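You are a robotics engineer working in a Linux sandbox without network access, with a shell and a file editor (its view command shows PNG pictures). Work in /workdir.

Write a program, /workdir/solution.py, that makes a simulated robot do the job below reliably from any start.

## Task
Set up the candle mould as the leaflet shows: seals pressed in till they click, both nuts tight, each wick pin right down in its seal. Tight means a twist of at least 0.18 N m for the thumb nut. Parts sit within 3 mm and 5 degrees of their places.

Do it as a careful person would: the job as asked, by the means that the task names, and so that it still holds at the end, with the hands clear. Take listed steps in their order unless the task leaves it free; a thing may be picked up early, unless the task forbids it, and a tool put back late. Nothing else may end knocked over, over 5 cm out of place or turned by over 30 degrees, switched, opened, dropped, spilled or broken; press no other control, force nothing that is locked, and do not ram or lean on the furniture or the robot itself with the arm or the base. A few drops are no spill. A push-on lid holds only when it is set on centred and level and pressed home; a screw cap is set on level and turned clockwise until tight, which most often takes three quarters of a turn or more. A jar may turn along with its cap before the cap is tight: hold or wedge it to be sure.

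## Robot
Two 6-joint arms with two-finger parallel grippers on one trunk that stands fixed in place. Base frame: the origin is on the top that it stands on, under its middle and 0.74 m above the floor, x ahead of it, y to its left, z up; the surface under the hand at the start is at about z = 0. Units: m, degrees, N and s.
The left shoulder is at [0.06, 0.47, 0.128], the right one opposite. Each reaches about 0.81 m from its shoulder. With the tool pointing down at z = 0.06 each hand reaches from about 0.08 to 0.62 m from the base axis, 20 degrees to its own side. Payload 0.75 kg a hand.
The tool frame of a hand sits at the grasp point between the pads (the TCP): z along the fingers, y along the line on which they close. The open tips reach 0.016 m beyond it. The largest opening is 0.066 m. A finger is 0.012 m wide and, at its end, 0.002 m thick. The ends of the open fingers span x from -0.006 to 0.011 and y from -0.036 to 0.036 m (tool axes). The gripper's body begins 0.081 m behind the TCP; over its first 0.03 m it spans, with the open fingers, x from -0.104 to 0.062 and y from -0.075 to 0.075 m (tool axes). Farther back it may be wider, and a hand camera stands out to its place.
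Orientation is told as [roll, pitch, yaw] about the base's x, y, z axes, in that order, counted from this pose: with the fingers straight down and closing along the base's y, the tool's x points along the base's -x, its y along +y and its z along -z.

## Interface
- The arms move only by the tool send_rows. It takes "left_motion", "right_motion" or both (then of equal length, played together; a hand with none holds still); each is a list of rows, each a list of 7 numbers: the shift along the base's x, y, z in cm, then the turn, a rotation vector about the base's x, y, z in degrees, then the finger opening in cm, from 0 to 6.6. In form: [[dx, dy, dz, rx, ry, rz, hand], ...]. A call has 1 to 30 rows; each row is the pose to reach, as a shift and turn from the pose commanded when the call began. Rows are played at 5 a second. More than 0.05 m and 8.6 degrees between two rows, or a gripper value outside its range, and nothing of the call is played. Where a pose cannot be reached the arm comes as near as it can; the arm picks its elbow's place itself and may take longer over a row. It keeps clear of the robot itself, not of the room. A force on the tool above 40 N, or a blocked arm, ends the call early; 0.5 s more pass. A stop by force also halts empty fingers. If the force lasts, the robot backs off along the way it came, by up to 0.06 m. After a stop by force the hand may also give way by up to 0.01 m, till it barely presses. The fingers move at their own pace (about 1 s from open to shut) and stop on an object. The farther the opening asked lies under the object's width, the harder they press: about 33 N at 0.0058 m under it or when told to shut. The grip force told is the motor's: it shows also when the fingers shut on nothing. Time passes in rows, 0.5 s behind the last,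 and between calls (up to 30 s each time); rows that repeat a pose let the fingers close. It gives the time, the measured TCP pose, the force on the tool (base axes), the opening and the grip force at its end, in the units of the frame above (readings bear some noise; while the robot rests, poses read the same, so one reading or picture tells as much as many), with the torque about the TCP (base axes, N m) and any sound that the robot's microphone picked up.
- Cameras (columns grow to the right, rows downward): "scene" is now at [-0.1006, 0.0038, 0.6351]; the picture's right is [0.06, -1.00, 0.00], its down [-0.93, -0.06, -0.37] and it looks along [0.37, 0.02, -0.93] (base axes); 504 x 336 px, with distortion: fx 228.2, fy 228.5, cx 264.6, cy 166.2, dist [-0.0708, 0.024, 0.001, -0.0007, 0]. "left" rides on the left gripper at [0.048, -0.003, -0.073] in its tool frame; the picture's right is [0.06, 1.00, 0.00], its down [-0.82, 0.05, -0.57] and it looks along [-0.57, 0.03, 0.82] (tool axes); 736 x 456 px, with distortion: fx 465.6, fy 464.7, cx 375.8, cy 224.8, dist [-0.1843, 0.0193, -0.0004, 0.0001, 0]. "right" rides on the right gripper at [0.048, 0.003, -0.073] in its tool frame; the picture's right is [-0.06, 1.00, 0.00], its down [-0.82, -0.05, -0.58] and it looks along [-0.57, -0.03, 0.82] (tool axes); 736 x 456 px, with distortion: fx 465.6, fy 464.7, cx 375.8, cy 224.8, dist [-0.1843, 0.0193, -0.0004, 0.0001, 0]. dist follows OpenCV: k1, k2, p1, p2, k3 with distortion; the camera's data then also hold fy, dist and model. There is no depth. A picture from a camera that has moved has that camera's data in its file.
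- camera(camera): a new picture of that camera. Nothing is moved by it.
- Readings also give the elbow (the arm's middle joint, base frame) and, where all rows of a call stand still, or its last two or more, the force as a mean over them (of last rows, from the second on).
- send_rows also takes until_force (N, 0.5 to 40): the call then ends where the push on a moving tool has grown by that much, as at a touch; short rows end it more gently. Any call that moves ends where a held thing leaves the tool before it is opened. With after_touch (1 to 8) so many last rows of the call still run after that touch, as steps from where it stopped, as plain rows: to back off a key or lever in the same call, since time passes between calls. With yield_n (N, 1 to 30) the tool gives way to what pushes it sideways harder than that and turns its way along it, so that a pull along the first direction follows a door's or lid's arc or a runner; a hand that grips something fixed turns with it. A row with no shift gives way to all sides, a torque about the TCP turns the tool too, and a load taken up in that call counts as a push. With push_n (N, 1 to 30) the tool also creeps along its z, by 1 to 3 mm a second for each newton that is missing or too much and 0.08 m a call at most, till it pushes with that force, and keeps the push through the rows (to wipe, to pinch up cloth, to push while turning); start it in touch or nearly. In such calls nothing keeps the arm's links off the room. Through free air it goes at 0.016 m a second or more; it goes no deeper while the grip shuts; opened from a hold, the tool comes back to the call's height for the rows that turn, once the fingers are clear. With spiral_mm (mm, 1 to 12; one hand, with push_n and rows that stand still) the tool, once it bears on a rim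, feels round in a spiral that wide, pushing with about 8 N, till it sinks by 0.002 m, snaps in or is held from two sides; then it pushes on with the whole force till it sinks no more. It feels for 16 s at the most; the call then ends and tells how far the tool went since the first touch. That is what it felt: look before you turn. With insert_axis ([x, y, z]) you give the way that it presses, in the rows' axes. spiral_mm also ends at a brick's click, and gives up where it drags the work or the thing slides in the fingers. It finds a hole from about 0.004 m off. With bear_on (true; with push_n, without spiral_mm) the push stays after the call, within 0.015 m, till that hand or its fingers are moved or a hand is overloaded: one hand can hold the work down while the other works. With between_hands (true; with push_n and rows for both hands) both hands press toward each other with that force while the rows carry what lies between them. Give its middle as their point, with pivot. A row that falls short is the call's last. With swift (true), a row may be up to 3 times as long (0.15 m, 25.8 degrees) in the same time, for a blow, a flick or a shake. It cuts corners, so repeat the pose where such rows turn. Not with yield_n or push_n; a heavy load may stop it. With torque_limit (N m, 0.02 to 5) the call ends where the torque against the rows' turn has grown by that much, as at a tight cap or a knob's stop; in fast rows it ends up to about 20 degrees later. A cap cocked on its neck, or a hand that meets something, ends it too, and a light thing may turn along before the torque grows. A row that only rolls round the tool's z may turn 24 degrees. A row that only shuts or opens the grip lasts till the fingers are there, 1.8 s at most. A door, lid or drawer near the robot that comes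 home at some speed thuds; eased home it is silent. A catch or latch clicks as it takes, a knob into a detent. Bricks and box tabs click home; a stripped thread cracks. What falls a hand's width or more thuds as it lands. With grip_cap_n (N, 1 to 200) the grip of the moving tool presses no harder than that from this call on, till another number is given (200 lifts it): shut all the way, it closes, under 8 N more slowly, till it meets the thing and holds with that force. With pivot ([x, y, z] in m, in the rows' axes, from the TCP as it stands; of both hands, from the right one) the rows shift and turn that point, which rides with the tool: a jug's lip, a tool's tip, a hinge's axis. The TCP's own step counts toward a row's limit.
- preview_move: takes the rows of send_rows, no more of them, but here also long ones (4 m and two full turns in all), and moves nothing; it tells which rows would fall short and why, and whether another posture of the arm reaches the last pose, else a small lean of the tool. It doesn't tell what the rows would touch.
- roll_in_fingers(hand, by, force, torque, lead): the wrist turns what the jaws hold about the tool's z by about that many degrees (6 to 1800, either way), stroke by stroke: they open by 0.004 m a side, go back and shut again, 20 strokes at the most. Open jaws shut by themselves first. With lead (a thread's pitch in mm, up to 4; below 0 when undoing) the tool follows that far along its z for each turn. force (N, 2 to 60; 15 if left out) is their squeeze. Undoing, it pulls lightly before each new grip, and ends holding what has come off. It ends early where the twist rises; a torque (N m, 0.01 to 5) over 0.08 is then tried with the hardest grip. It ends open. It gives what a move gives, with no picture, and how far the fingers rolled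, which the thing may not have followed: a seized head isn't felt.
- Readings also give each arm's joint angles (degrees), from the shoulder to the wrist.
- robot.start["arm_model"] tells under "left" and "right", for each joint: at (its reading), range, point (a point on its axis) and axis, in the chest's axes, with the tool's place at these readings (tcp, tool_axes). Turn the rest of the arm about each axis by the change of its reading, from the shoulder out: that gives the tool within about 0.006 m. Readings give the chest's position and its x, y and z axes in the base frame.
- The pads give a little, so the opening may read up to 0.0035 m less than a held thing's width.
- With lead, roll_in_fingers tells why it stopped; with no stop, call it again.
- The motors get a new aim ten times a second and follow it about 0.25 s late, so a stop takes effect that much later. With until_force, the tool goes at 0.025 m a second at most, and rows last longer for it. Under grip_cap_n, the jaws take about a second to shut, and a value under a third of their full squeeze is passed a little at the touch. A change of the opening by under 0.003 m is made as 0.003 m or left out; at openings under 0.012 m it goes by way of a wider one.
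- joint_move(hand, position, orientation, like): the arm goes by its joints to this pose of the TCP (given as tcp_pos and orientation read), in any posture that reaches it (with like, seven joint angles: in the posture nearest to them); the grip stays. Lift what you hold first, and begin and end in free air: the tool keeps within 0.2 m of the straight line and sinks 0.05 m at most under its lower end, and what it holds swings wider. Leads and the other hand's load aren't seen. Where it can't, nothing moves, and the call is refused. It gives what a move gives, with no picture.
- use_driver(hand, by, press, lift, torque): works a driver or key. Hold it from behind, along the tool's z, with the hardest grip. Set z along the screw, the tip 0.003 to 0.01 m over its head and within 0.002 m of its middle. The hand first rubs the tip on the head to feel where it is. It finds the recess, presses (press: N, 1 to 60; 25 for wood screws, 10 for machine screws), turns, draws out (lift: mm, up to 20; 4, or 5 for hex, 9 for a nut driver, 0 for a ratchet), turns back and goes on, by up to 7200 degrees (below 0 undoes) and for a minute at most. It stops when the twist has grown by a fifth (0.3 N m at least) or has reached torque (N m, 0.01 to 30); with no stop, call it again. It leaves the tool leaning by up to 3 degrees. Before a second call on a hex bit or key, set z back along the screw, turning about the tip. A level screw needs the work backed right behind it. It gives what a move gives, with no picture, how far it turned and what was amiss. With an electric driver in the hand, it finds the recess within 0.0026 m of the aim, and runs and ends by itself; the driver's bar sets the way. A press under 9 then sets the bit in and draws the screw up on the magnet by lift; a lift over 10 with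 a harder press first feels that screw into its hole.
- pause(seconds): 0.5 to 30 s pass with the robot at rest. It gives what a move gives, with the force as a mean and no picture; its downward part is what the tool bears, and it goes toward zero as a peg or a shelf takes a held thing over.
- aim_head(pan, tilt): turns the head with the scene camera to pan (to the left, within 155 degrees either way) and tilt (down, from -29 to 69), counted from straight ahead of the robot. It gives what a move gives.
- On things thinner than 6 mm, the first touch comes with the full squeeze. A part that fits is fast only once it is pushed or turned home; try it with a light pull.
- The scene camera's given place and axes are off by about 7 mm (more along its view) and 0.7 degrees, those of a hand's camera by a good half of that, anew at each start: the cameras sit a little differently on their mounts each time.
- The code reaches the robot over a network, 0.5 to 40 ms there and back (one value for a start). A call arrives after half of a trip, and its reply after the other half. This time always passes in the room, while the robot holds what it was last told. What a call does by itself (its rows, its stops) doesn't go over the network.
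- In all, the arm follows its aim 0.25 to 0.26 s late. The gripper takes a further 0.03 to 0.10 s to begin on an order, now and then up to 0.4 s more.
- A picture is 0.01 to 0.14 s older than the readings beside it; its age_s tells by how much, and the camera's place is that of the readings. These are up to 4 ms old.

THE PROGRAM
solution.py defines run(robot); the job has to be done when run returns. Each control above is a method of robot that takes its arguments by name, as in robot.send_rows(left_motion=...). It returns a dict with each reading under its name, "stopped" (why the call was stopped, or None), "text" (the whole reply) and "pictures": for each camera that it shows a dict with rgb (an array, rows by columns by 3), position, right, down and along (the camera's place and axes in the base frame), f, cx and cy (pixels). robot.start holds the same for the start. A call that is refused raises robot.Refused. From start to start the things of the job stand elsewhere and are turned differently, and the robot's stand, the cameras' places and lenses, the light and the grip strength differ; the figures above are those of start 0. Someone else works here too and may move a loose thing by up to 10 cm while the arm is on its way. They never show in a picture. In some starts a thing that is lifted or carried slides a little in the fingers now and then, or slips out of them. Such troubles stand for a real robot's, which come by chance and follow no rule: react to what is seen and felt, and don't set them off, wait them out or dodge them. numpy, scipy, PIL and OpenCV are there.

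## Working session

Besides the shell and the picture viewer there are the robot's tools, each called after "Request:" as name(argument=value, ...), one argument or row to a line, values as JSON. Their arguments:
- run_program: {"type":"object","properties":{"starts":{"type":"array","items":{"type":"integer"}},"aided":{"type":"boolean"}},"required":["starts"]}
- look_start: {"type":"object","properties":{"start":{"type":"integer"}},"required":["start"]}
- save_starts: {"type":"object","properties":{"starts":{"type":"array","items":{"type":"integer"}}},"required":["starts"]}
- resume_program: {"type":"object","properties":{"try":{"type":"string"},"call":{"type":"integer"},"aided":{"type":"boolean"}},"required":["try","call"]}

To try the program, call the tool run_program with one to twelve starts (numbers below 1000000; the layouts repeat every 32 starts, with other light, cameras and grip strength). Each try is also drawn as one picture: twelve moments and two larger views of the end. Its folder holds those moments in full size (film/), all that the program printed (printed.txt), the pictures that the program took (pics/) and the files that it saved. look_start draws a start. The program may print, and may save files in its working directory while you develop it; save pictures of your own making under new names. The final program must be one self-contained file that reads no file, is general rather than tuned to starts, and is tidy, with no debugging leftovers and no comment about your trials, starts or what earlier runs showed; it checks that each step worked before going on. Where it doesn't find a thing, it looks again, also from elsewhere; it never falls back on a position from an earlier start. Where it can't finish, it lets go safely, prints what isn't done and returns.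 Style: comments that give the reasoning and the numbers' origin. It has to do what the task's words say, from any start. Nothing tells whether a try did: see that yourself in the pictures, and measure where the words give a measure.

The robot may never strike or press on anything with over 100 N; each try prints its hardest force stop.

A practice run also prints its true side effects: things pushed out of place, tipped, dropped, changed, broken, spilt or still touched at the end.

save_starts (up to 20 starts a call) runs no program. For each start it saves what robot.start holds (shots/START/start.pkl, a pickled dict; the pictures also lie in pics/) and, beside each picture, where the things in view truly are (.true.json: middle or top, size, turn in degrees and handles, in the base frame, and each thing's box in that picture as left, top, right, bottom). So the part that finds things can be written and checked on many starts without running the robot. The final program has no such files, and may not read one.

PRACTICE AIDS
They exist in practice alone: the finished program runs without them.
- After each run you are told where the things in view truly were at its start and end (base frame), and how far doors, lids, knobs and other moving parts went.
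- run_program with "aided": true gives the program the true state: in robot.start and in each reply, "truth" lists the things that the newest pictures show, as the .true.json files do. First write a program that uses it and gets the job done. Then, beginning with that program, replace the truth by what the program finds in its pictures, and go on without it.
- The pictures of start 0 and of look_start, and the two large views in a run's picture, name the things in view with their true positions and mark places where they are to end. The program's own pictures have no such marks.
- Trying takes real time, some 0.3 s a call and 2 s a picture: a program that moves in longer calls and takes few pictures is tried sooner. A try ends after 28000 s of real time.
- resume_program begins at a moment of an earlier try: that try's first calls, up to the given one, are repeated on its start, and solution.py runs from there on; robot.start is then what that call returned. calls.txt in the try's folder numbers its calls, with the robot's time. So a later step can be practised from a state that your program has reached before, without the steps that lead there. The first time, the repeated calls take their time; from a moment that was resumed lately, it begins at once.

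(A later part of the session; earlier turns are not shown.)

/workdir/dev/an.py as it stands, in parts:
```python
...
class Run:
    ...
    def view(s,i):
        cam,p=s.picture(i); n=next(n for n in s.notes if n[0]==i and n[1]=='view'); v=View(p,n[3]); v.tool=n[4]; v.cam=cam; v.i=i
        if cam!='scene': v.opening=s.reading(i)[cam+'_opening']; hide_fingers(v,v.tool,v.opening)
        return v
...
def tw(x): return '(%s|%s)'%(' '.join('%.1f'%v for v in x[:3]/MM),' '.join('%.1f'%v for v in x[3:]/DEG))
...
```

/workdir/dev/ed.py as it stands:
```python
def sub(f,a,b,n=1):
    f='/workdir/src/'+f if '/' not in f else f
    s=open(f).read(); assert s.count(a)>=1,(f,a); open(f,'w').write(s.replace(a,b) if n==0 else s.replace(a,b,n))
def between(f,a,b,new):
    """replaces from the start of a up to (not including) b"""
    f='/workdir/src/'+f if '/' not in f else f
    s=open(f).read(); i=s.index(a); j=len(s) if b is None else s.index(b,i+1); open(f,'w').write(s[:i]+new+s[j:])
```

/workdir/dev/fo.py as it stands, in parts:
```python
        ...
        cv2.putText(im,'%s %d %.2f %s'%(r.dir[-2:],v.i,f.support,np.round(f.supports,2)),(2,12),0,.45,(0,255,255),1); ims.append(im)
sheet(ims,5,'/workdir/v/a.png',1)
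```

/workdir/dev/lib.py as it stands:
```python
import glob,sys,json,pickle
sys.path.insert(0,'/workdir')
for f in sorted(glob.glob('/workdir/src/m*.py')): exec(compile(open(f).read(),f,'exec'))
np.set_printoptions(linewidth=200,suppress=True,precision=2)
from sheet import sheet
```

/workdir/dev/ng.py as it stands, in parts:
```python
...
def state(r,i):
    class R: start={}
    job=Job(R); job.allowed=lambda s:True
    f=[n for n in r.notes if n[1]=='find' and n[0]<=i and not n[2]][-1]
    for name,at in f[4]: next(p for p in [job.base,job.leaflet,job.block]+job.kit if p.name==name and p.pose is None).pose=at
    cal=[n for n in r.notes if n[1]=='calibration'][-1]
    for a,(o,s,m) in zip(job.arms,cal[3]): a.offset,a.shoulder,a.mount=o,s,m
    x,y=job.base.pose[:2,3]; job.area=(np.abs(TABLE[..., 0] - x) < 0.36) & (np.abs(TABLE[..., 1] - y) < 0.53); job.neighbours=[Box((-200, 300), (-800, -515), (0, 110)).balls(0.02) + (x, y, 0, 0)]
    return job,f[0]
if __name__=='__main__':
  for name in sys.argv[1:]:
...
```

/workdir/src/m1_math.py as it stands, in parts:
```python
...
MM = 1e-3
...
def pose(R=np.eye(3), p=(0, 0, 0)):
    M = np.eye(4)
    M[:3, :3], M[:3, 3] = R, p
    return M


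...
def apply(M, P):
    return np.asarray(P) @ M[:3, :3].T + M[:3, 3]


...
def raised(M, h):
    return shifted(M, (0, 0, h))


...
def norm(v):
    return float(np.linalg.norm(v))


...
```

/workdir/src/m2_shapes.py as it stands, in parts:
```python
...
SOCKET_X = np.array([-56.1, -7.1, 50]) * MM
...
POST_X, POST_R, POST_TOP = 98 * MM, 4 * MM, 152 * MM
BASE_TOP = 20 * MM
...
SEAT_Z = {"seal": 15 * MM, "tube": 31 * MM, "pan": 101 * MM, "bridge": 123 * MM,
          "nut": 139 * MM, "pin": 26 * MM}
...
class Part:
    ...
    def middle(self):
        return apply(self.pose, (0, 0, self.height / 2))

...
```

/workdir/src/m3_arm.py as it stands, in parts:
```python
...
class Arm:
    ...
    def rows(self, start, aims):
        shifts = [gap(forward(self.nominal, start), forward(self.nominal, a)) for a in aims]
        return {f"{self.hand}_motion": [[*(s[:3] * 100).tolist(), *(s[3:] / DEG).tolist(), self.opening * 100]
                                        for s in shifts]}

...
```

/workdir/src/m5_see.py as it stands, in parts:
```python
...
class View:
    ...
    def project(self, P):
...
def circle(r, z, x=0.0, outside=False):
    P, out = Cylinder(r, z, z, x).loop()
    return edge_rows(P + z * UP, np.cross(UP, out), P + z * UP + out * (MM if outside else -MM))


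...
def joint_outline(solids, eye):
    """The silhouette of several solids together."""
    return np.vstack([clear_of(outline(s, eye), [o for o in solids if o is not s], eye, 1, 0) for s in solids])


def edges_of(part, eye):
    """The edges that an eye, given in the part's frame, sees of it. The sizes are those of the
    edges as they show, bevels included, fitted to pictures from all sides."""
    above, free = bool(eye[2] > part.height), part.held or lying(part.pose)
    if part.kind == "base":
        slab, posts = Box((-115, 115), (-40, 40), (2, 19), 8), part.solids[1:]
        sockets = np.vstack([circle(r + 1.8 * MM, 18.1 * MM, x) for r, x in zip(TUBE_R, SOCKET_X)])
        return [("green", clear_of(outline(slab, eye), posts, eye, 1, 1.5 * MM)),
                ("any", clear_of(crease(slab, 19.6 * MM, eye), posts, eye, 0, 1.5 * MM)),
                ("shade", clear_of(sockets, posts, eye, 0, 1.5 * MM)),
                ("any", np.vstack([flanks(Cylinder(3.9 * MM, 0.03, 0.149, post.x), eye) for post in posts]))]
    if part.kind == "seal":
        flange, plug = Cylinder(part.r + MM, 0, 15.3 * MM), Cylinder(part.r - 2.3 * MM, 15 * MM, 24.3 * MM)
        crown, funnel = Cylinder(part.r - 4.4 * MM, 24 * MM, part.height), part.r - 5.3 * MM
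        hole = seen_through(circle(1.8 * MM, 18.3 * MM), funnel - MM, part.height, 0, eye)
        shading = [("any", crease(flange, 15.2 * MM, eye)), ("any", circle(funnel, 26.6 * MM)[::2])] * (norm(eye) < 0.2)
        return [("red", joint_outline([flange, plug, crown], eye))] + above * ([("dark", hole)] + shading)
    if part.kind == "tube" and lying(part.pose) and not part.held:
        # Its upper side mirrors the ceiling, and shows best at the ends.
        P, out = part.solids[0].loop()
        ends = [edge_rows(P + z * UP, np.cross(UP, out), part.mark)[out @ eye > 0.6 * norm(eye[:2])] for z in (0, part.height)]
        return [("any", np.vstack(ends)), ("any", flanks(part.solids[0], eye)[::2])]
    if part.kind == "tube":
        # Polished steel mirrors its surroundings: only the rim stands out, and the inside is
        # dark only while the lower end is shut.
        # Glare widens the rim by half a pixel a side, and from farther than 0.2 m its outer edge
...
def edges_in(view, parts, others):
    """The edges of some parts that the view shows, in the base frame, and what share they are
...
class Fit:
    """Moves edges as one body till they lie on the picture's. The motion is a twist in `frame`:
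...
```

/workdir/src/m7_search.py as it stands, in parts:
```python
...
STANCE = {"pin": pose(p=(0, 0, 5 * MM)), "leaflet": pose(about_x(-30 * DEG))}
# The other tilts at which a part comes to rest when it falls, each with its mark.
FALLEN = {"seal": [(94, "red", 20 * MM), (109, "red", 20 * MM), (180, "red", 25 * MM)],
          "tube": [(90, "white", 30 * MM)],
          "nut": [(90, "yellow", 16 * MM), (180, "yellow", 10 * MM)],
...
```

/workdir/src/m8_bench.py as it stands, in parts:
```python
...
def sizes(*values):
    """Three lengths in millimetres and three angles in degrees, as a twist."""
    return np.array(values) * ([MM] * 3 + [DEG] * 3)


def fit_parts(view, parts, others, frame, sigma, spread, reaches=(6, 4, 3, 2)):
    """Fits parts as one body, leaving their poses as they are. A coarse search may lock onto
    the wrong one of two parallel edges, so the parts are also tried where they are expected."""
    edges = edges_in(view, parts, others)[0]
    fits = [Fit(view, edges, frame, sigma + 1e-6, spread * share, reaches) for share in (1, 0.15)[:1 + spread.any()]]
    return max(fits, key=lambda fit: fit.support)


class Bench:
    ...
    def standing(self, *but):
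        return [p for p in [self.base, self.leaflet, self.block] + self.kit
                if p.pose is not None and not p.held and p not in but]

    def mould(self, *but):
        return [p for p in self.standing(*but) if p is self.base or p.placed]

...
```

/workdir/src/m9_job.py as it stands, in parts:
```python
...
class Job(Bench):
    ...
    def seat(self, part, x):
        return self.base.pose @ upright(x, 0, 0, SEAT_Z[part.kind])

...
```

```bash
cd /workdir/dev; python3 - <<'EOF'
from ed import *
sub('m7_search.py','''"tube": [(90, "white", 30 * MM)],''','''"tube": [(90, "white", 30 * MM), (70, "white", 40 * MM)],''')
sub('m7_search.py','''# The other tilts at which a part comes to rest when it falls, each with its mark.
''','''# The other tilts at which a part comes to rest when it falls, each with its mark. At 70 degrees
# a tube lies with one end on something 2 cm high, such as the pan or the base.
''')
EOF
python3 an.py 039_start106 225 330 settle,stage,grasp | cut -c1-200;  python3 an.py 039_start100 200 300 settle,stage | grep -B6 -A6 trouble | cut -c1-200; python3 an.py 039_start103 200 450 settle,stage,stroke | grep -B6 -A10 trouble | cut -c1-200; python3 an.py 039_start110 200 450 settle,stage,stroke | grep -B6 -A4 trouble | cut -c1-200
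```

```text
233 672s mould (-0.2 0.1 0.0|0.1 -0.0 -0.0) sup 0.74 n 222
233 672s seated large tube sup 0.91 n 52 (-0.3 0.0 -0.4|0.1 0.0 0.0)
== 236 677s plan pan cost 9.3 False right 20 [ 0.2  -0.14  0.  ]
238 681s measure pan flip 0 sup 0.79 n 220 moved (-0.1 0.3 0.2|-0.0 -0.0 -0.1) no truth
238 681s measure pan flip 3 sup 0.58 n 213 moved (0.5 -1.1 0.3|0.0 -0.0 179.9) no truth
244 692s grip pan short 0.1 F 30
245 695s trouble the right arm was stopped
251 705s find missing [] hints []
== 253 705s plan pan cost 9.7 False right 10 [ 0.2  -0.14  0.  ]
256 714s measure pan flip 0 sup 0.80 n 270 moved (0.2 0.6 0.1|-0.0 -0.0 -0.1) no truth
256 714s measure pan flip 3 sup 0.56 n 263 moved (0.7 -0.8 0.2|-0.0 0.0 179.9) no truth
261 724s grip pan short 0.1 F 30
301 740s trouble no grip gets the pan to its seat
== 306 740s plan pan cost 11.3 False right 10 [ 0.2  -0.03  0.  ]
308 746s measure pan flip 0 sup 0.82 n 222 moved (-1.2 -0.9 0.0|-0.0 -0.0 0.4) no truth
308 746s measure pan flip 3 sup 0.58 n 221 moved (-1.2 -2.0 0.3|0.0 -0.0 -179.6) no truth
314 756s grip pan short 0.1 F 30
== 327 774s plan pan cost 4.1 True right -10 [ 0.3  -0.03  0.1 ]
330 781s measure pan flip 0 sup 0.84 n 246 moved (-0.0 -2.8 -0.0|0.0 0.0 -0.3) no truth
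330 781s measure pan flip 3 sup 0.59 n 248 moved (0.1 -1.8 0.6|-0.0 -0.0 179.6) no truth
222 474s grasp sup 0.90 n 165 (0.0 -0.0 -0.0|-0.0 0.0 0.0) no truth
229 487s mould (-0.0 3.7 0.2|0.0 -0.0 -0.1) sup 0.53 n 89
229 487s seated pan sup 0.93 n 212 (-4.2 -0.3 -0.3|0.1 -0.3 0.1)
== 231 487s plan bridge cost 1.1 True right 0 [ 0.31 -0.03  0.12]
234 493s measure bridge flip 0 sup 0.73 n 92 moved (-1.3 -3.8 -0.5|-0.0 0.0 -0.2) no truth
234 493s measure bridge flip 3 sup 0.94 n 92 moved (-1.3 -5.0 -1.2|0.0 0.0 179.8) no truth
234 493s trouble the bridge needs another grip
== 237 493s plan bridge cost 2.2 True right -10 [ 0.31 -0.03  0.12]
239 495s measure bridge flip 0 sup 0.95 n 93 moved (0.1 0.1 -1.1|0.0 0.0 -0.0) no truth
239 495s measure bridge flip 3 sup 0.73 n 93 moved (0.1 1.0 -0.4|0.0 0.0 180.0) no truth
245 505s grip bridge short 0.6 F 33
248 512s grasp sup 0.96 n 52 (0.2 0.6 -0.7|0.2 0.0 0.2) no truth
248 512s grasp sup 0.96 n 51 (0.2 0.6 -0.8|0.3 0.1 0.2) no truth
347 695s grasp sup 0.81 n 52 (0.5 0.4 -0.8|0.2 1.1 -0.0) no truth
347 695s local sup 0.65 n 94 (0.4 -0.8 0.1|-0.0 0.0 -0.6)
354 707s pull [ 1.7  -1.71  4.47] [0.1, -0.6, -5.9]
== 358 712s plan nut cost 0.9 True left 0 [0.31 0.17 0.15]
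360 715s grasp sup 0.83 n 52 (-0.3 0.1 -0.1|-0.2 3.9 0.0) no truth
360 715s grasp sup 0.84 n 52 (-0.2 0.1 -0.3|-0.3 4.4 0.0) no truth
360 715s trouble the nut is not on the axis of the hand's roll
== 362 717s plan nut cost 6.6 False left 0 [0.44 0.14 0.  ]
364 724s grasp sup 0.91 n 52 (0.0 -0.0 -0.1|-0.0 0.4 0.0) no truth
364 724s grasp sup 0.91 n 52 (0.1 -0.0 -0.1|0.0 0.5 -0.0) no truth
== 373 738s plan nut cost 1.3 True left 0 [0.31 0.17 0.15]
375 739s measure nut flip 0 sup 0.90 n 74 moved (-0.8 0.6 -0.5|-0.0 -0.0 -0.0) no truth
378 744s grip nut short 1.8 F 28
381 750s grasp sup 0.82 n 51 (-0.1 -0.0 -0.3|0.1 0.5 0.0) no truth
381 750s grasp sup 0.84 n 50 (-0.1 -0.0 -0.3|0.2 0.6 -0.0) no truth
381 750s local sup 0.59 n 94 (0.4 -0.7 0.3|0.0 0.0 -0.5)
388 763s pull [-1.19  0.31  0.2 ] [-4.4, 4.4, -20.5]
244 486s seated bridge sup 0.61 n 114 (-0.8 -0.4 0.5|-0.1 0.1 0.0)
== 252 492s plan nut cost 1.3 True right 0 [ 0.3  -0.08  0.15]
254 512s measure nut flip 0 sup 0.86 n 74 moved (0.9 -0.4 -0.4|-0.0 -0.0 -0.0) no truth
260 522s grip nut short 28.0 F 26
266 532s find missing [] hints []
268 540s way up [(np.float64(0.7984932922580814), np.float64(0.9999999999733333)), (np.float64(0.4374393214614257), np.float64(0.9999999999710143))]
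268 540s trouble the fingers did not close on the nut
== 269 540s plan nut cost 1.3 True right 0 [ 0.3  -0.08  0.15]
271 543s measure nut flip 0 sup 0.83 n 74 moved (0.5 0.2 -0.7|0.0 -0.0 0.0) no truth
277 553s grip nut short 1.8 F 34
280 559s grasp sup 0.76 n 53 (0.4 0.6 -0.3|0.3 0.0 -0.0) no truth
```

View /workdir/runs/039_start106/film.png

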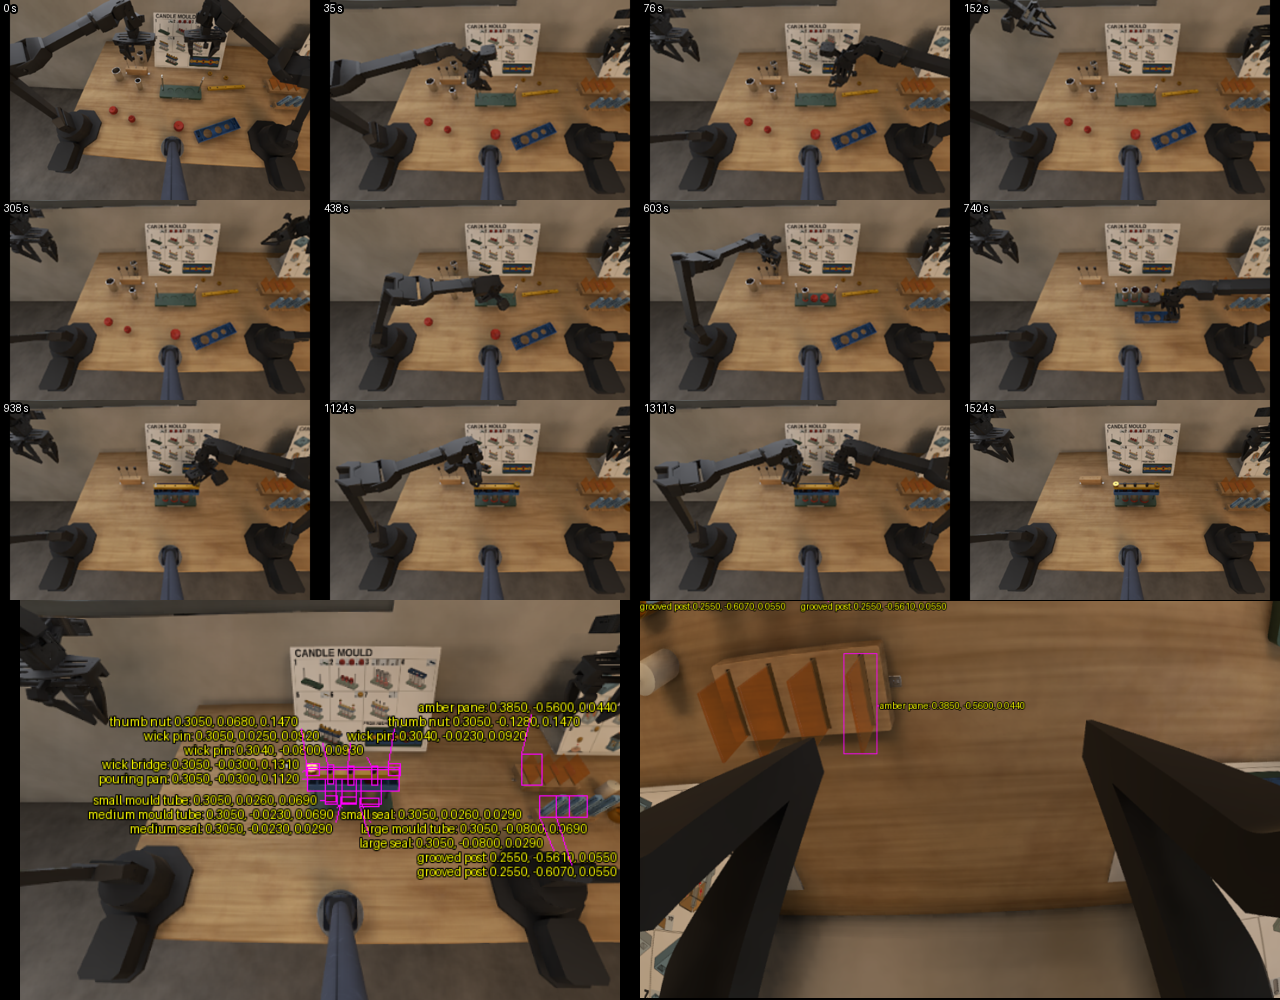

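```bash
cd /workdir/dev; python3 - <<'EOF'
from an import *
for s in range(100,112):
    r=Run(f'039_start{s}')
    for n in r.notes:
        if n[1]=='mould' and (norm(n[2][:2])>1.3*MM or n[3]<.5): print(s,n[0],'mould',tw(n[2]),'sup %.2f n %d'%n[3:5])
        if n[1]=='local' and (norm(n[5][:2])>2*MM or n[3]<.5 or n[4]<=30): print(s,n[0],'local',n[2],tw(n[5]),'sup %.2f n %d'%n[3:5])
        if n[1]=='seated' and (norm(n[5][:2])>1.5*MM or n[3]<.55 or abs(n[5][2])>1.5*MM): print(s,n[0],'seated',n[2],tw(n[5]),'sup %.2f n %d'%n[3:5])
EOF
```

```text
100 215 local pan (0.0 -0.0 0.0|0.0 -0.0 -0.0) sup 0.00 n 0
100 229 mould (-0.0 3.7 0.2|0.0 -0.0 -0.1) sup 0.53 n 89
100 229 seated pan (-4.2 -0.3 -0.3|0.1 -0.3 0.1) sup 0.93 n 212
100 248 local bridge (-3.9 -0.0 0.7|-0.0 0.0 -0.0) sup 0.94 n 41
100 261 mould (0.6 -3.6 0.6|0.1 0.1 0.2) sup 0.73 n 244
100 594 mould (-0.7 1.2 -0.3|0.1 -0.1 -1.3) sup 0.71 n 440
102 200 local large tube (0.4 -0.0 -0.0|-0.0 -0.0 0.0) sup 0.87 n 13
102 224 local pan (0.0 0.0 0.0|-0.0 0.0 -0.0) sup 0.00 n 0
102 238 local pan (0.0 0.0 0.0|-0.0 0.0 -0.0) sup 0.00 n 0
102 254 local pan (0.0 -0.0 -0.0|-0.0 -0.0 -0.0) sup 0.00 n 0
102 268 mould (0.3 3.1 0.3|0.0 0.0 0.7) sup 0.50 n 82
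102 268 seated pan (-3.6 -0.5 -0.4|0.1 -0.3 -0.6) sup 0.90 n 213
102 281 local bridge (-3.3 -1.0 0.5|-0.0 0.0 -0.7) sup 0.98 n 40
102 293 mould (0.5 -3.5 0.2|0.1 0.1 -0.7) sup 0.74 n 242
103 168 local large tube (0.3 0.3 0.1|-0.0 0.0 0.1) sup 0.90 n 28
103 192 local pan (0.0 -0.0 0.0|-0.0 0.0 -0.0) sup 0.00 n 0
103 591 mould (-0.2 -1.6 -0.3|-0.0 0.1 -0.1) sup 0.67 n 361
104 139 local small tube (0.2 -0.2 -0.2|-0.0 -0.0 0.0) sup 0.94 n 25
104 189 local large tube (-0.2 -0.2 -0.3|0.0 -0.0 0.0) sup 0.73 n 15
104 235 local pan (0.0 0.0 0.0|0.0 -0.0 0.0) sup 0.00 n 0
104 249 mould (-0.0 3.8 0.1|0.0 -0.1 -0.4) sup 0.60 n 90
104 249 seated pan (-4.3 -0.3 0.2|-0.1 -0.3 0.4) sup 0.92 n 208
104 259 local bridge (-3.6 -0.8 0.5|-0.0 0.0 0.3) sup 0.89 n 38
104 271 mould (0.0 -4.4 0.4|0.1 -0.0 0.5) sup 0.75 n 244
105 197 local large tube (0.3 -0.1 -0.2|0.0 -0.0 0.0) sup 0.82 n 28
105 242 local pan (0.0 -0.0 0.0|-0.0 0.0 0.0) sup 0.00 n 0
105 257 mould (0.5 3.7 0.1|0.0 -0.0 -0.1) sup 0.52 n 82
105 257 seated pan (-4.2 0.8 -0.2|0.0 -0.3 0.0) sup 0.87 n 203
105 268 local bridge (-3.6 -0.3 0.6|-0.0 0.0 0.0) sup 0.84 n 24
105 302 local bridge (-3.6 1.3 0.5|0.0 0.0 0.0) sup 0.94 n 35
105 314 mould (-1.1 -3.8 0.3|0.1 -0.1 0.0) sup 0.77 n 215
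105 629 mould (1.2 -0.7 -0.4|0.0 -0.1 0.1) sup 0.65 n 424
106 198 local medium tube (0.1 0.4 -0.2|0.0 -0.0 -0.0) sup 0.93 n 28
106 221 local large tube (0.3 -0.2 -0.1|0.0 -0.0 -0.0) sup 0.78 n 13
106 340 local pan (0.0 0.0 -0.0|-0.0 0.0 -0.0) sup 0.00 n 0
106 354 mould (0.4 3.8 -0.0|0.0 -0.0 -0.2) sup 0.54 n 77
106 354 seated pan (-4.1 -0.3 -0.3|0.1 -0.3 0.1) sup 0.81 n 212
106 367 local bridge (-3.7 -0.8 0.3|-0.0 0.0 0.1) sup 0.73 n 42
106 379 mould (0.4 -4.0 0.2|0.0 0.0 0.0) sup 0.69 n 232
107 183 local large tube (0.8 -0.8 -0.2|0.0 -0.0 -0.0) sup 0.82 n 16
107 210 local pan (0.0 0.0 0.0|0.0 0.0 -0.0) sup 0.00 n 0
107 224 mould (0.2 4.1 0.1|0.0 -0.0 -0.1) sup 0.54 n 72
107 224 seated pan (-4.3 -0.2 -0.1|-0.0 -0.4 0.1) sup 0.92 n 205
107 237 local bridge (-4.4 -0.7 0.4|-0.0 0.0 0.1) sup 0.93 n 39
107 249 mould (0.0 -4.9 0.2|0.1 -0.0 0.2) sup 0.74 n 226
108 206 local large tube (0.2 -0.1 -0.3|0.0 -0.0 0.1) sup 0.84 n 30
108 232 local pan (0.0 0.0 -0.0|0.0 0.0 -0.0) sup 0.00 n 0
108 245 mould (0.1 4.0 0.4|0.0 -0.0 -0.5) sup 0.57 n 88
108 245 seated pan (-4.4 -0.4 0.1|0.0 -0.3 0.4) sup 0.89 n 208
108 256 local bridge (-3.9 -1.0 0.6|-0.0 0.0 0.4) sup 0.87 n 37
108 268 mould (-0.4 -4.6 0.5|0.1 0.1 0.5) sup 0.72 n 241
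109 200 local large tube (0.2 0.3 -0.2|0.0 -0.0 0.1) sup 0.90 n 19
109 224 local pan (0.0 0.0 0.0|-0.0 -0.0 0.0) sup 0.00 n 0
109 611 seated pin (0.1 0.0 6.1|0.0 0.0 -0.0) sup 0.61 n 35
110 137 local small tube (-0.4 -0.6 -0.4|-0.0 -0.0 0.1) sup 0.94 n 27
110 205 local pan (-0.0 0.0 0.0|0.0 0.0 0.0) sup 0.00 n 0
110 219 mould (0.3 3.9 0.2|0.0 -0.0 -0.2) sup 0.58 n 80
110 219 seated pan (-4.1 -0.4 -0.1|0.1 -0.3 0.1) sup 0.78 n 201
110 232 local bridge (-4.1 -1.1 0.3|-0.0 0.0 0.2) sup 0.90 n 35
110 244 mould (0.1 -4.3 0.2|0.0 0.1 0.1) sup 0.66 n 235
111 175 local medium tube (0.3 -0.7 -0.5|-0.0 -0.0 0.1) sup 0.87 n 27
111 215 local pan (0.0 0.0 0.0|0.0 0.0 -0.0) sup 0.00 n 0
111 229 mould (0.2 3.8 -0.1|0.0 -0.0 -0.5) sup 0.59 n 86
111 229 seated pan (-4.0 -0.3 -0.1|-0.0 -0.2 0.5) sup 0.94 n 213
111 240 local bridge (-2.9 -0.7 0.3|-0.0 0.0 0.4) sup 0.94 n 37
111 252 mould (-0.3 -4.3 -0.1|0.1 0.1 0.6) sup 0.78 n 241
```

```bash
cd /workdir/dev; cat > mo.py <<'EOF'
from ng import *
def assembled(r,i,upto):
    job,j=state(r,i); nuts=[-POST_X,POST_X]; pins=list(SOCKET_X); order=list(SEAT_Z)
    job.base.pose=[n for n in r.notes if n[1]=='calibration'][-1][4]
    for p in job.kit:
        if order.index(p.kind)<=order.index(upto): p.placed=True; p.pose=job.seat(p,SOCKET_X[p.size] if p.r else nuts.pop() if p.kind=='nut' else pins.pop() if p.kind=='pin' else 0)
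    return job
def draw(view,edges,fit,S=3):
    im=cv2.resize((255*(view.rgb[:,:,::-1]/255.)**.75).astype(np.uint8),None,fx=S,fy=S,interpolation=cv2.INTER_CUBIC)
    P=np.vstack([rows[:,:3] for _,rows in edges])
    for Q,c in ((P,(0,255,0)),(apply(fit.motion,P),(255,0,255))):
        for u in view.project(Q): cv2.circle(im,(int((u[0]+.5)*S),int((u[1]+.5)*S)),2,c,-1)
    uv=view.project(P)*S; lo=np.maximum(uv.min(0)-40,0).astype(int); hi=(uv.max(0)+40).astype(int)
    return im[lo[1]:hi[1],lo[0]:hi[0]]
if __name__=='__main__':
    r=Run('039_start100'); job=assembled(r,229,'pan'); view=r.view(229); pan=job.kit[6]
    parts=job.mould(pan); edges=edges_in(view,parts,job.standing())[0]
    for share in (1,.15):
        fit=Fit(view,edges,job.base.pose,sizes(5,5,1,.1,.1,3),sizes(10,10,0,0,0,4)*share,(6,4,3,2)); print(tw(fit.x),fit.support,[(c,len(e),round(s,2)) for (c,e),s in zip(edges,fit.supports)])
    cv2.imwrite('/workdir/v/a.png',draw(view,edges,fit))
EOF
python3 mo.py
```

```text
(-0.1 3.8 0.2|0.0 -0.0 -0.1) 0.5297237104039003 [('green', 54, np.float64(0.73)), ('any', 16, np.float64(0.07)), ('any', 18, np.float64(0.37)), ('red', 1, np.float64(0.0))]
(-0.2 -0.3 0.2|0.0 -0.0 0.1) 0.5188075440166728 [('green', 54, np.float64(0.43)), ('any', 16, np.float64(0.42)), ('any', 18, np.float64(0.86)), ('red', 1, np.float64(1.0))]
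```

View /workdir/v/a.png

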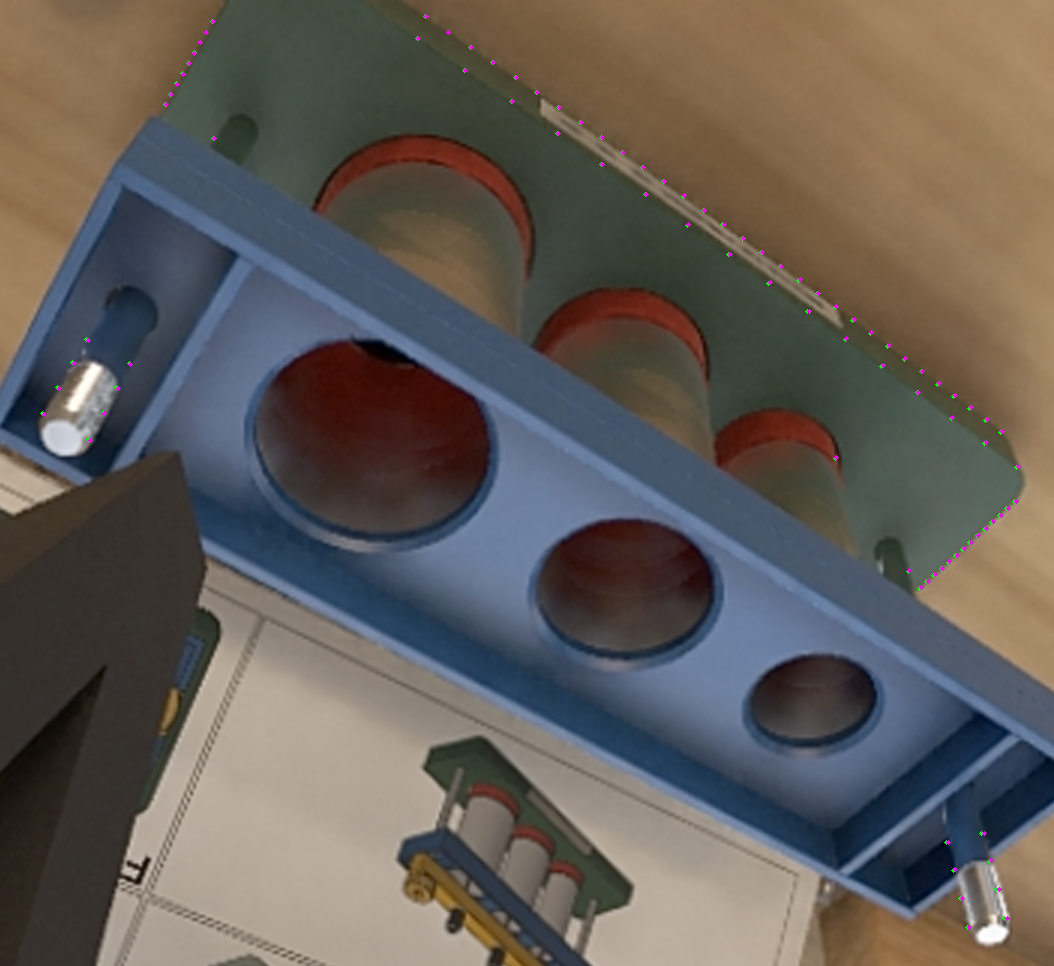

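```bash
cd /workdir/dev; cat > mo2.py <<'EOF'
from mo import *
old=edges_of
def edges2(part,eye):
    E=old(part,eye)
    if part.kind=='seal' and part.placed:
        foot=circle(part.r+MM,BASE_TOP-SEAT_Z['seal']); E.append(('red',foot[foot[:,:2]@eye[:2]>0]))
    return E
for s in range(100,112):
    r=Run(f'039_start{s}'); N=[n for n in r.notes if n[1]=='seated' and n[2] in('pan','bridge')]
    for n in N:
        job=assembled(r,n[0],n[2]); view=r.view(n[0]); part=job.kit[6 if n[2]=='pan' else 7]; out='%d %s'%(s,n[2])
        for f in (old,edges2):
            edges_in.__globals__['edges_of']=f
            edges=edges_in(view,job.mould(part),job.standing())[0]
            for share in (1,.15):
                fit=Fit(view,edges,job.base.pose,sizes(5,5,1,.1,.1,3),sizes(10,10,0,0,0,4)*share,(6,4,3,2)); out+=' | %s %.2f n%d'%((fit.x[:3]*1000).round(1),fit.support,fit.count)
        print(out)
EOF
python3 mo2.py
```

```text
100 pan | [-0.1  3.8  0.2] 0.53 n89 | [-0.2 -0.3  0.2] 0.52 n89 | [-0.2 -0.6 -0.3] 0.59 n150 | [-0.2 -0.6 -0.3] 0.59 n150
100 bridge | [0.5 0.3 0.6] 0.72 n236 | [0.5 0.2 0.6] 0.72 n236 | [ 0.3 -0.1  0.7] 0.69 n294 | [ 0.3 -0.1  0.7] 0.69 n294
102 pan | [0.7 2.9 0.2] 0.56 n82 | [ 0.6 -0.9  0.2] 0.50 n82 | [ 0.7 -1.1 -0.7] 0.59 n143 | [ 0.7 -1.2 -0.7] 0.60 n143
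102 bridge | [ 1.1 -0.7  0.2] 0.74 n239 | [ 1.1 -0.7  0.2] 0.74 n239 | [ 1.2 -1.   0.4] 0.72 n297 | [ 1.2 -1.   0.4] 0.72 n297
103 pan | [-0.2 -0.2 -0.1] 0.58 n92 | [-0.2 -0.2 -0.2] 0.58 n92 | [-0.5 -0.6 -1.1] 0.56 n163 | [-0.5 -0.6 -1.2] 0.56 n163
103 bridge | [-0.  -0.4  0.3] 0.73 n229 | [-0.  -0.4  0.3] 0.73 n229 | [-0.1 -0.8  0.4] 0.63 n299 | [-0.1 -0.8  0.4] 0.64 n299
104 pan | [-0.1  3.4  0.1] 0.60 n90 | [-0.1 -0.6  0.2] 0.52 n90 | [-0.1 -0.9 -0.2] 0.59 n151 | [-0.1 -0.9 -0.2] 0.59 n151
104 bridge | [-0.1 -1.   0.5] 0.75 n248 | [-0.1 -1.   0.4] 0.74 n248 | [-0.  -1.3  0.5] 0.74 n306 | [-0.  -1.2  0.5] 0.74 n306
105 pan | [0.3 2.8 0.2] 0.45 n82 | [ 0.3 -0.5 -0.1] 0.50 n82 | [ 0.3 -0.8 -1. ] 0.60 n144 | [ 0.3 -0.8 -1. ] 0.60 n144
105 bridge | [-0.7 -0.2  0.4] 0.76 n217 | [-0.7 -0.2  0.4] 0.76 n217 | [-0.8 -0.6  0.5] 0.69 n286 | [-0.8 -0.6  0.5] 0.69 n286
106 pan | [ 0.3  3.8 -0. ] 0.55 n77 | [ 0.2 -0.4 -0.1] 0.45 n77 | [ 0.4 -0.8 -1.2] 0.61 n138 | [ 0.4 -0.8 -1.2] 0.60 n138
106 bridge | [ 0.6 -0.3  0.3] 0.69 n228 | [ 0.6 -0.3  0.3] 0.69 n228 | [ 0.8 -0.7  0.5] 0.68 n287 | [ 0.8 -0.7  0.5] 0.68 n287
107 pan | [0.4 3.9 0.1] 0.54 n73 | [0.3 0.  0. ] 0.45 n73 | [ 0.4 -0.2 -1.1] 0.59 n133 | [ 0.4 -0.2 -1.1] 0.59 n133
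107 bridge | [ 0.5 -1.   0.2] 0.74 n223 | [ 0.5 -1.   0.2] 0.74 n223 | [ 0.5 -1.2  0.3] 0.74 n282 | [ 0.5 -1.2  0.3] 0.74 n282
108 pan | [-0.2  3.9  0.4] 0.56 n89 | [-0.2 -0.2  0.4] 0.52 n89 | [-0.2 -0.6 -0.1] 0.61 n149 | [-0.2 -0.6 -0.1] 0.60 n149
108 bridge | [-0.6 -0.7  0.5] 0.72 n237 | [-0.6 -0.7  0.5] 0.72 n237 | [-0.5 -0.9  0.5] 0.72 n296 | [-0.5 -0.9  0.5] 0.72 n296
109 pan | [ 0.1 -0.2  0.1] 0.55 n92 | [ 0.1 -0.2  0.1] 0.56 n92 | [-0.2 -0.8 -0.3] 0.61 n156 | [-0.2 -0.9 -0.3] 0.61 n156
109 bridge | [ 0.6 -0.7  0.2] 0.71 n245 | [ 0.6 -0.7  0.2] 0.71 n245 | [ 0.7 -0.9  0.2] 0.71 n304 | [ 0.7 -0.9  0.2] 0.71 n304
110 pan | [0.  3.8 0.2] 0.57 n80 | [-0.  -0.3  0.1] 0.48 n80 | [ 0.1 -0.9 -0.3] 0.60 n141 | [ 0.1 -0.9 -0.3] 0.60 n141
110 bridge | [ 0.2 -0.6  0.3] 0.65 n233 | [ 0.2 -0.6  0.3] 0.65 n233 | [ 0.5 -1.   0.5] 0.66 n290 | [ 0.5 -1.   0.5] 0.67 n290
111 pan | [-0.1  2.3  0.3] 0.50 n87 | [ 0.1 -0.9 -0.1] 0.56 n87 | [ 0.1 -1.2 -0.4] 0.60 n148 | [ 0.1 -1.2 -0.4] 0.60 n148
111 bridge | [-0.2 -1.2 -0.1] 0.77 n240 | [-0.2 -1.2 -0.1] 0.77 n240 | [-0.1 -1.5 -0. ] 0.74 n309 | [-0.1 -1.5 -0. ] 0.74 n309
```

```bash
cd /workdir/dev; sed -i 's/circle(part.r+MM,BASE_TOP-SEAT_Z\[.seal.\])/circle(part.r+float(sys.argv[1])*MM,float(sys.argv[2])*MM)/; s/for f in (old,edges2)/for f in (edges2,)/' mo2.py; for a in "0.4 5" "1 3.5" "0.5 4.5"; do echo $a; python3 mo2.py $a | grep pan; done; grep -n '"seal"' ../src/m5_see.py
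```

```text
0.4 5
100 pan | [-0.1 -1.2 -0.2] 0.56 n144 | [-0.1 -1.2 -0.1] 0.57 n144
102 pan | [ 0.7 -1.6 -0.6] 0.53 n135 | [ 0.7 -1.7 -0.5] 0.53 n135
103 pan | [-0.7 -1.1 -1.6] 0.50 n155 | [-0.6 -1.  -1.6] 0.50 n155
104 pan | [-0.  -1.5 -0.2] 0.56 n144 | [-0.  -1.5 -0.2] 0.55 n144
105 pan | [ 0.4 -1.3 -0.9] 0.55 n138 | [ 0.4 -1.3 -0.9] 0.55 n138
106 pan | [ 0.5 -1.1 -1.6] 0.52 n131 | [ 0.5 -1.2 -1.6] 0.51 n131
107 pan | [ 0.5 -0.7 -1.2] 0.55 n127 | [ 0.5 -0.7 -1.2] 0.55 n127
108 pan | [-0.1 -1.2  0. ] 0.55 n144 | [-0.1 -1.2  0. ] 0.55 n144
109 pan | [-0.1 -1.4 -0.3] 0.54 n149 | [-0.1 -1.4 -0.3] 0.54 n149
110 pan | [ 0.2 -1.4 -0.2] 0.52 n134 | [ 0.1 -1.3 -0.3] 0.52 n134
111 pan | [ 0.2 -1.8 -0.3] 0.57 n141 | [ 0.2 -1.8 -0.3] 0.57 n141
1 3.5
100 pan | [-0.1  3.8  0.2] 0.53 n89 | [-0.2 -0.3  0.2] 0.52 n89
102 pan | [0.7 2.9 0.2] 0.56 n82 | [ 0.6 -0.9  0.2] 0.50 n82
103 pan | [-0.2 -0.2 -0.1] 0.58 n92 | [-0.2 -0.2 -0.2] 0.58 n92
104 pan | [-0.1  3.4  0.1] 0.60 n90 | [-0.1 -0.6  0.2] 0.52 n90
105 pan | [0.3 2.8 0.2] 0.45 n82 | [ 0.3 -0.5 -0.1] 0.50 n82
106 pan | [ 0.3  3.8 -0. ] 0.55 n77 | [ 0.2 -0.4 -0.1] 0.45 n77
107 pan | [0.4 3.9 0.1] 0.54 n73 | [0.3 0.  0. ] 0.45 n73
108 pan | [-0.2  3.9  0.4] 0.56 n89 | [-0.2 -0.2  0.4] 0.52 n89
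109 pan | [ 0.1 -0.2  0.1] 0.55 n92 | [ 0.1 -0.2  0.1] 0.56 n92
110 pan | [0.  3.8 0.2] 0.57 n80 | [-0.  -0.3  0.1] 0.48 n80
111 pan | [-0.1  2.3  0.3] 0.50 n87 | [ 0.1 -0.9 -0.1] 0.56 n87
0.5 4.5
100 pan | [-0.1  3.8  0.2] 0.53 n89 | [-0.2 -0.3  0.2] 0.52 n89
102 pan | [0.7 2.9 0.2] 0.56 n82 | [ 0.6 -0.9  0.2] 0.50 n82
103 pan | [-0.2 -0.2 -0.1] 0.58 n92 | [-0.2 -0.2 -0.2] 0.58 n92
104 pan | [-0.1  3.4  0.1] 0.60 n90 | [-0.1 -0.6  0.2] 0.52 n90
105 pan | [0.3 2.8 0.2] 0.45 n82 | [ 0.3 -0.5 -0.1] 0.50 n82
106 pan | [ 0.3  3.8 -0. ] 0.55 n77 | [ 0.2 -0.4 -0.1] 0.45 n77
107 pan | [0.4 3.9 0.1] 0.54 n73 | [0.3 0.  0. ] 0.45 n73
108 pan | [-0.2  3.9  0.4] 0.56 n89 | [-0.2 -0.2  0.4] 0.52 n89
109 pan | [ 0.1 -0.2  0.1] 0.55 n92 | [ 0.1 -0.2  0.1] 0.56 n92
110 pan | [0.  3.8 0.2] 0.57 n80 | [-0.  -0.3  0.1] 0.48 n80
111 pan | [-0.1  2.3  0.3] 0.50 n87 | [ 0.1 -0.9 -0.1] 0.56 n87
173:    if part.kind == "seal":
```

```bash
cd /workdir/dev; for a in "1.5 5" "1.8 5"; do echo $a; python3 mo2.py $a | grep pan; done
```

```text
1.5 5
100 pan | [-0.1 -0.3 -0.1] 0.58 n153 | [-0.  -0.3 -0.1] 0.57 n153
102 pan | [ 0.7 -0.8 -0.7] 0.60 n145 | [ 0.7 -0.8 -0.7] 0.59 n145
103 pan | [-0.4 -0.3 -0.8] 0.63 n168 | [-0.4 -0.3 -0.8] 0.63 n168
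104 pan | [ 0.  -0.5 -0.1] 0.60 n154 | [ 0.  -0.5 -0.1] 0.60 n154
105 pan | [ 0.4 -0.4 -0.9] 0.61 n149 | [ 0.4 -0.4 -0.9] 0.61 n149
106 pan | [ 0.5 -0.4 -1. ] 0.61 n141 | [ 0.5 -0.4 -1. ] 0.61 n141
107 pan | [ 0.6  0.2 -1. ] 0.58 n137 | [ 0.6  0.2 -1. ] 0.58 n137
108 pan | [-0.1 -0.2 -0.1] 0.60 n154 | [-0.1 -0.2 -0.1] 0.61 n154
109 pan | [-0.2 -0.4 -0.1] 0.63 n160 | [-0.2 -0.4 -0.1] 0.63 n160
110 pan | [ 0.1 -0.4 -0.2] 0.61 n144 | [ 0.1 -0.4 -0.2] 0.61 n144
111 pan | [ 0.3 -0.9 -0.4] 0.60 n151 | [ 0.3 -0.9 -0.4] 0.61 n151
1.8 5
100 pan | [ 0.  -0.1 -0. ] 0.60 n154 | [-0.  -0.1 -0.1] 0.59 n154
102 pan | [ 0.8 -0.7 -0.4] 0.62 n145 | [ 0.8 -0.7 -0.3] 0.62 n145
103 pan | [-0.3 -0.2 -0.5] 0.67 n168 | [-0.3 -0.2 -0.5] 0.67 n168
104 pan | [ 0.  -0.3  0. ] 0.63 n153 | [ 0.  -0.3  0. ] 0.63 n153
105 pan | [ 0.5 -0.2 -0.7] 0.63 n149 | [ 0.5 -0.2 -0.7] 0.63 n149
106 pan | [ 0.5 -0.2 -0.6] 0.63 n140 | [ 0.5 -0.2 -0.6] 0.63 n140
107 pan | [ 0.6  0.4 -0.7] 0.60 n139 | [ 0.6  0.4 -0.7] 0.60 n139
108 pan | [-0.1 -0.1  0.1] 0.62 n155 | [-0.  -0.1  0.1] 0.62 n155
109 pan | [-0.1 -0.2  0. ] 0.66 n160 | [-0.1 -0.2  0. ] 0.66 n160
110 pan | [ 0.1 -0.2 -0.1] 0.63 n143 | [ 0.1 -0.2 -0.1] 0.63 n143
111 pan | [ 0.2 -0.7 -0.3] 0.63 n152 | [ 0.3 -0.7 -0.3] 0.63 n152
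```

```bash
cd /workdir/dev; python3 - <<'EOF'
from ed import *
sub('m5_see.py','''        return [("red", joint_outline([flange, plug, crown], eye))] + above * ([("dark", hole)] + shading)
''','''        # In the mould, the near half of its socket's rim shows against it.
        rim = circle(part.r + 1.8 * MM, BASE_TOP - SEAT_Z["seal"])
        return ([("red", joint_outline([flange, plug, crown], eye))] + above * ([("dark", hole)] + shading)
                + part.placed * [("red", rim[rim[:, :2] @ eye[:2] > 0])])
''')
EOF
cat > mo3.py <<'EOF'
from mo import *
for s in range(100,112,2):
    r=Run(f'039_start{s}'); N=[n for n in r.notes if n[1]=='seated' and ('seal' in n[2] or 'tube' in n[2])]; done=[]
    for n in N:
        job,_=state(r,n[0]); job.base.pose=[m for m in r.notes if m[1]=='calibration'][-1][4]; done.append(n[2])
        for p in job.kit:
            if p.name in done: p.placed=True; p.pose=job.seat(p,SOCKET_X[p.size])
        part=next(p for p in job.kit if p.name==n[2]); view=r.view(n[0])
        m=[m for m in r.notes if m[1]=='mould' and m[0]==n[0]][0]
        fit=fit_parts(view,job.mould(part),job.standing(),job.base.pose,sizes(5,5,1,.1,.1,3),sizes(10,10,0,0,0,4))
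        out='%d %-12s mould %s %.2f n%d was %s %.2f n%d'%(s,n[2],(fit.x[:3]*1000).round(1),fit.support,fit.count,(m[2][:3]*1000).round(1),m[3],m[4])
        for dz in (0,-5*MM):
            seen=copy.copy(part); seen.pose=raised(fit.motion@part.pose,dz*-1)
            f=fit_parts(view,[seen],job.standing(part),pose(p=seen.middle()),sizes(0.8, 0.8, 6, 0.3, 0.3, 0.3),sizes(1.5, 1.5, 12, 0, 0, 0))
            out+=' | z %.1f %.2f n%d'%(f.x[2]*1000,f.support,f.count)
        print(out,'was %.1f %.2f'%(n[5][2]*1000,n[3]))
EOF
python3 mo3.py
```

```text
100 small seal   mould [-0.3 -0.3  0. ] 0.79 n253 was [-0.3 -0.3  0. ] 0.79 n253 | z 0.6 0.77 n65 | z -4.6 0.69 n91 was -0.0 0.92
100 medium seal  mould [ 0.1 -0.2 -0.1] 0.78 n268 was [ 0.2 -0.1 -0.1] 0.82 n245 | z 1.0 0.80 n72 | z -5.0 0.71 n100 was -0.3 0.96
100 large seal   mould [-0.3 -0.4 -0.1] 0.75 n283 was [-0.3 -0.2 -0. ] 0.82 n237 | z 1.4 0.81 n84 | z -5.4 0.77 n113 was -0.4 0.93
100 small tube   mould [-0.3  0.3  0.3] 0.73 n344 was [-0.1  0.5  0.4] 0.76 n268 | z -0.9 0.99 n36 | z -5.8 0.99 n36 was -1.1 0.99
100 medium tube  mould [0.  0.2 0.1] 0.72 n306 was [0.3 0.2 0.2] 0.72 n236 | z -0.4 0.97 n44 | z -5.3 0.97 n44 was -0.5 0.97
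100 large tube   mould [-0.1  0.4 -0.5] 0.74 n287 was [ 0.1  0.2 -0.4] 0.72 n219 | z -0.4 0.89 n52 | z -5.3 0.89 n52 was -0.5 0.89
102 small seal   mould [ 0.2 -0.6 -0.2] 0.73 n216 was [ 0.2 -0.6 -0.2] 0.73 n216 | z 1.3 0.80 n65 | z -4.1 0.78 n88 was -0.1 0.98
102 medium seal  mould [ 0.1 -0.5 -0.1] 0.74 n231 was [ 0.1 -0.4 -0.1] 0.77 n209 | z -0.5 0.86 n73 | z -5.0 0.83 n100 was -0.1 0.97
102 large seal   mould [ 0.5 -0.7 -0.1] 0.71 n247 was [ 0.4 -0.4 -0.1] 0.76 n199 | z -0.6 0.81 n82 | z -5.2 0.82 n112 was -0.3 0.94
102 small tube   mould [-0.1 -0.3  0.1] 0.76 n356 was [-0.2  0.1  0.1] 0.79 n277 | z -0.7 0.99 n36 | z -5.6 0.99 n36 was -0.8 0.99
102 medium tube  mould [ 0.1 -0.4 -0.1] 0.75 n313 was [ 0.  -0.1  0. ] 0.75 n242 | z -0.5 0.96 n44 | z -5.4 0.96 n44 was -0.5 0.96
102 large tube   mould [ 0.1 -0.2 -0.3] 0.76 n294 was [ 0.1  0.  -0.2] 0.74 n222 | z -0.3 0.91 n52 | z -5.2 0.91 n52 was -0.4 0.91
104 small seal   mould [-0.3 -0.4  0.2] 0.79 n264 was [-0.3 -0.4  0.2] 0.79 n264 | z 0.7 0.78 n65 | z -4.9 0.70 n90 was -0.0 0.96
104 medium seal  mould [-0.1 -0.5  0.2] 0.79 n274 was [ 0.  -0.3  0.3] 0.83 n254 | z 1.1 0.79 n72 | z -5.3 0.74 n100 was -0.2 0.95
104 large seal   mould [ 0.  -0.6  0. ] 0.78 n288 was [ 0.1 -0.3  0.1] 0.85 n241 | z 1.4 0.82 n83 | z -5.3 0.80 n113 was -0.3 0.96
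104 small tube   mould [-0.  -0.5 -0.2] 0.77 n351 was [ 0.  -0.3 -0.1] 0.80 n274 | z -0.4 0.98 n36 | z -5.3 0.98 n36 was -0.6 0.98
104 medium tube  mould [ 0.  -0.2 -0.7] 0.76 n320 was [ 0.   0.1 -0.6] 0.77 n250 | z 0.9 0.99 n44 | z -4.1 0.99 n44 was 0.8 0.99
104 large tube   mould [ 0.  -0.3 -0.2] 0.75 n299 was [ 0.1 -0.1 -0. ] 0.76 n230 | z 0.4 0.99 n52 | z -4.6 0.99 n52 was 0.3 0.99
106 small seal   mould [ 0.1 -0.3  0.2] 0.76 n228 was [ 0.1 -0.3  0.2] 0.76 n228 | z 0.5 0.79 n66 | z -4.6 0.66 n90 was -0.0 0.89
106 medium seal  mould [ 0.2 -0.4 -0.1] 0.76 n243 was [ 0.1 -0.4  0. ] 0.78 n221 | z 1.4 0.83 n72 | z -4.5 0.69 n100 was -0.1 0.94
106 large seal   mould [ 0.2 -0.4 -0.2] 0.70 n245 was [ 0.1 -0.2 -0.2] 0.74 n197 | z 0.6 0.83 n82 | z -4.9 0.81 n112 was 0.1 0.92
106 small tube   mould [-0.5  0.1  0.4] 0.74 n347 was [-0.5  0.4  0.5] 0.76 n269 | z -0.4 0.99 n36 | z -5.3 0.99 n36 was -0.5 0.99
106 medium tube  mould [-0.1  0.1  0.1] 0.73 n311 was [-0.   0.2  0.2] 0.75 n240 | z -0.4 0.97 n44 | z -5.3 0.97 n44 was -0.5 0.97
106 large tube   mould [-0.3  0.1 -0.1] 0.76 n293 was [-0.2  0.1  0. ] 0.74 n222 | z -0.3 0.91 n52 | z -5.3 0.91 n52 was -0.4 0.91
108 small seal   mould [-0.7 -0.4  0.3] 0.77 n250 was [-0.7 -0.4  0.3] 0.77 n250 | z 0.7 0.75 n65 | z -4.6 0.66 n90 was 0.0 0.92
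108 medium seal  mould [-0.6 -0.3 -0.2] 0.77 n266 was [-0.4 -0.2 -0.2] 0.80 n244 | z 1.1 0.80 n72 | z -5.0 0.69 n99 was -0.3 0.95
108 large seal   mould [-0.6 -0.4 -0.1] 0.75 n279 was [-0.3 -0.2 -0.1] 0.82 n231 | z 1.6 0.85 n75 | z -4.6 0.71 n103 was -0.1 0.96
108 small tube   mould [-0.3  0.1  0.4] 0.73 n355 was [0.2 0.4 0.5] 0.75 n278 | z -0.6 0.99 n36 | z -5.5 0.99 n36 was -0.8 0.99
108 medium tube  mould [-0.6 -0.2 -0.5] 0.72 n296 was [-0.3 -0.1 -0.4] 0.74 n219 | z -0.5 0.99 n44 | z -5.4 0.99 n44 was -0.5 0.99
108 large tube   mould [-0.2  0.2 -0.4] 0.75 n295 was [ 0.4  0.3 -0.3] 0.72 n224 | z -0.3 0.86 n52 | z -5.2 0.85 n52 was -0.4 0.86
110 small seal   mould [-0.2 -0.3  0. ] 0.81 n251 was [-0.2 -0.3  0. ] 0.81 n251 | z 1.0 0.78 n64 | z -4.8 0.68 n87 was -0.2 0.92
110 medium seal  mould [-0.2 -0.2  0.1] 0.79 n267 was [-0.1 -0.1  0.1] 0.83 n246 | z 1.3 0.80 n74 | z -5.1 0.73 n100 was -0.1 0.95
110 large seal   mould [-0.1 -0.5  0.1] 0.77 n293 was [ 0.  -0.4  0.1] 0.83 n247 | z 0.4 0.80 n83 | z -5.2 0.71 n112 was -0.3 0.93
110 small tube   mould [ 0.3 -0.1  0.2] 0.74 n341 was [0.3 0.3 0.2] 0.76 n265 | z -1.2 0.92 n36 | z -6.1 0.91 n36 was -1.4 0.92
110 medium tube  mould [-0.8  0.1  0.4] 0.75 n317 was [-0.7  0.1  0.5] 0.76 n246 | z -0.2 0.96 n44 | z -5.1 0.96 n44 was -0.2 0.96
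110 large tube   mould [-0.6  0.  -0.3] 0.74 n298 was [-0.3 -0.  -0.1] 0.71 n227 | z -0.3 0.92 n52 | z -5.2 0.92 n52 was -0.5 0.92
```

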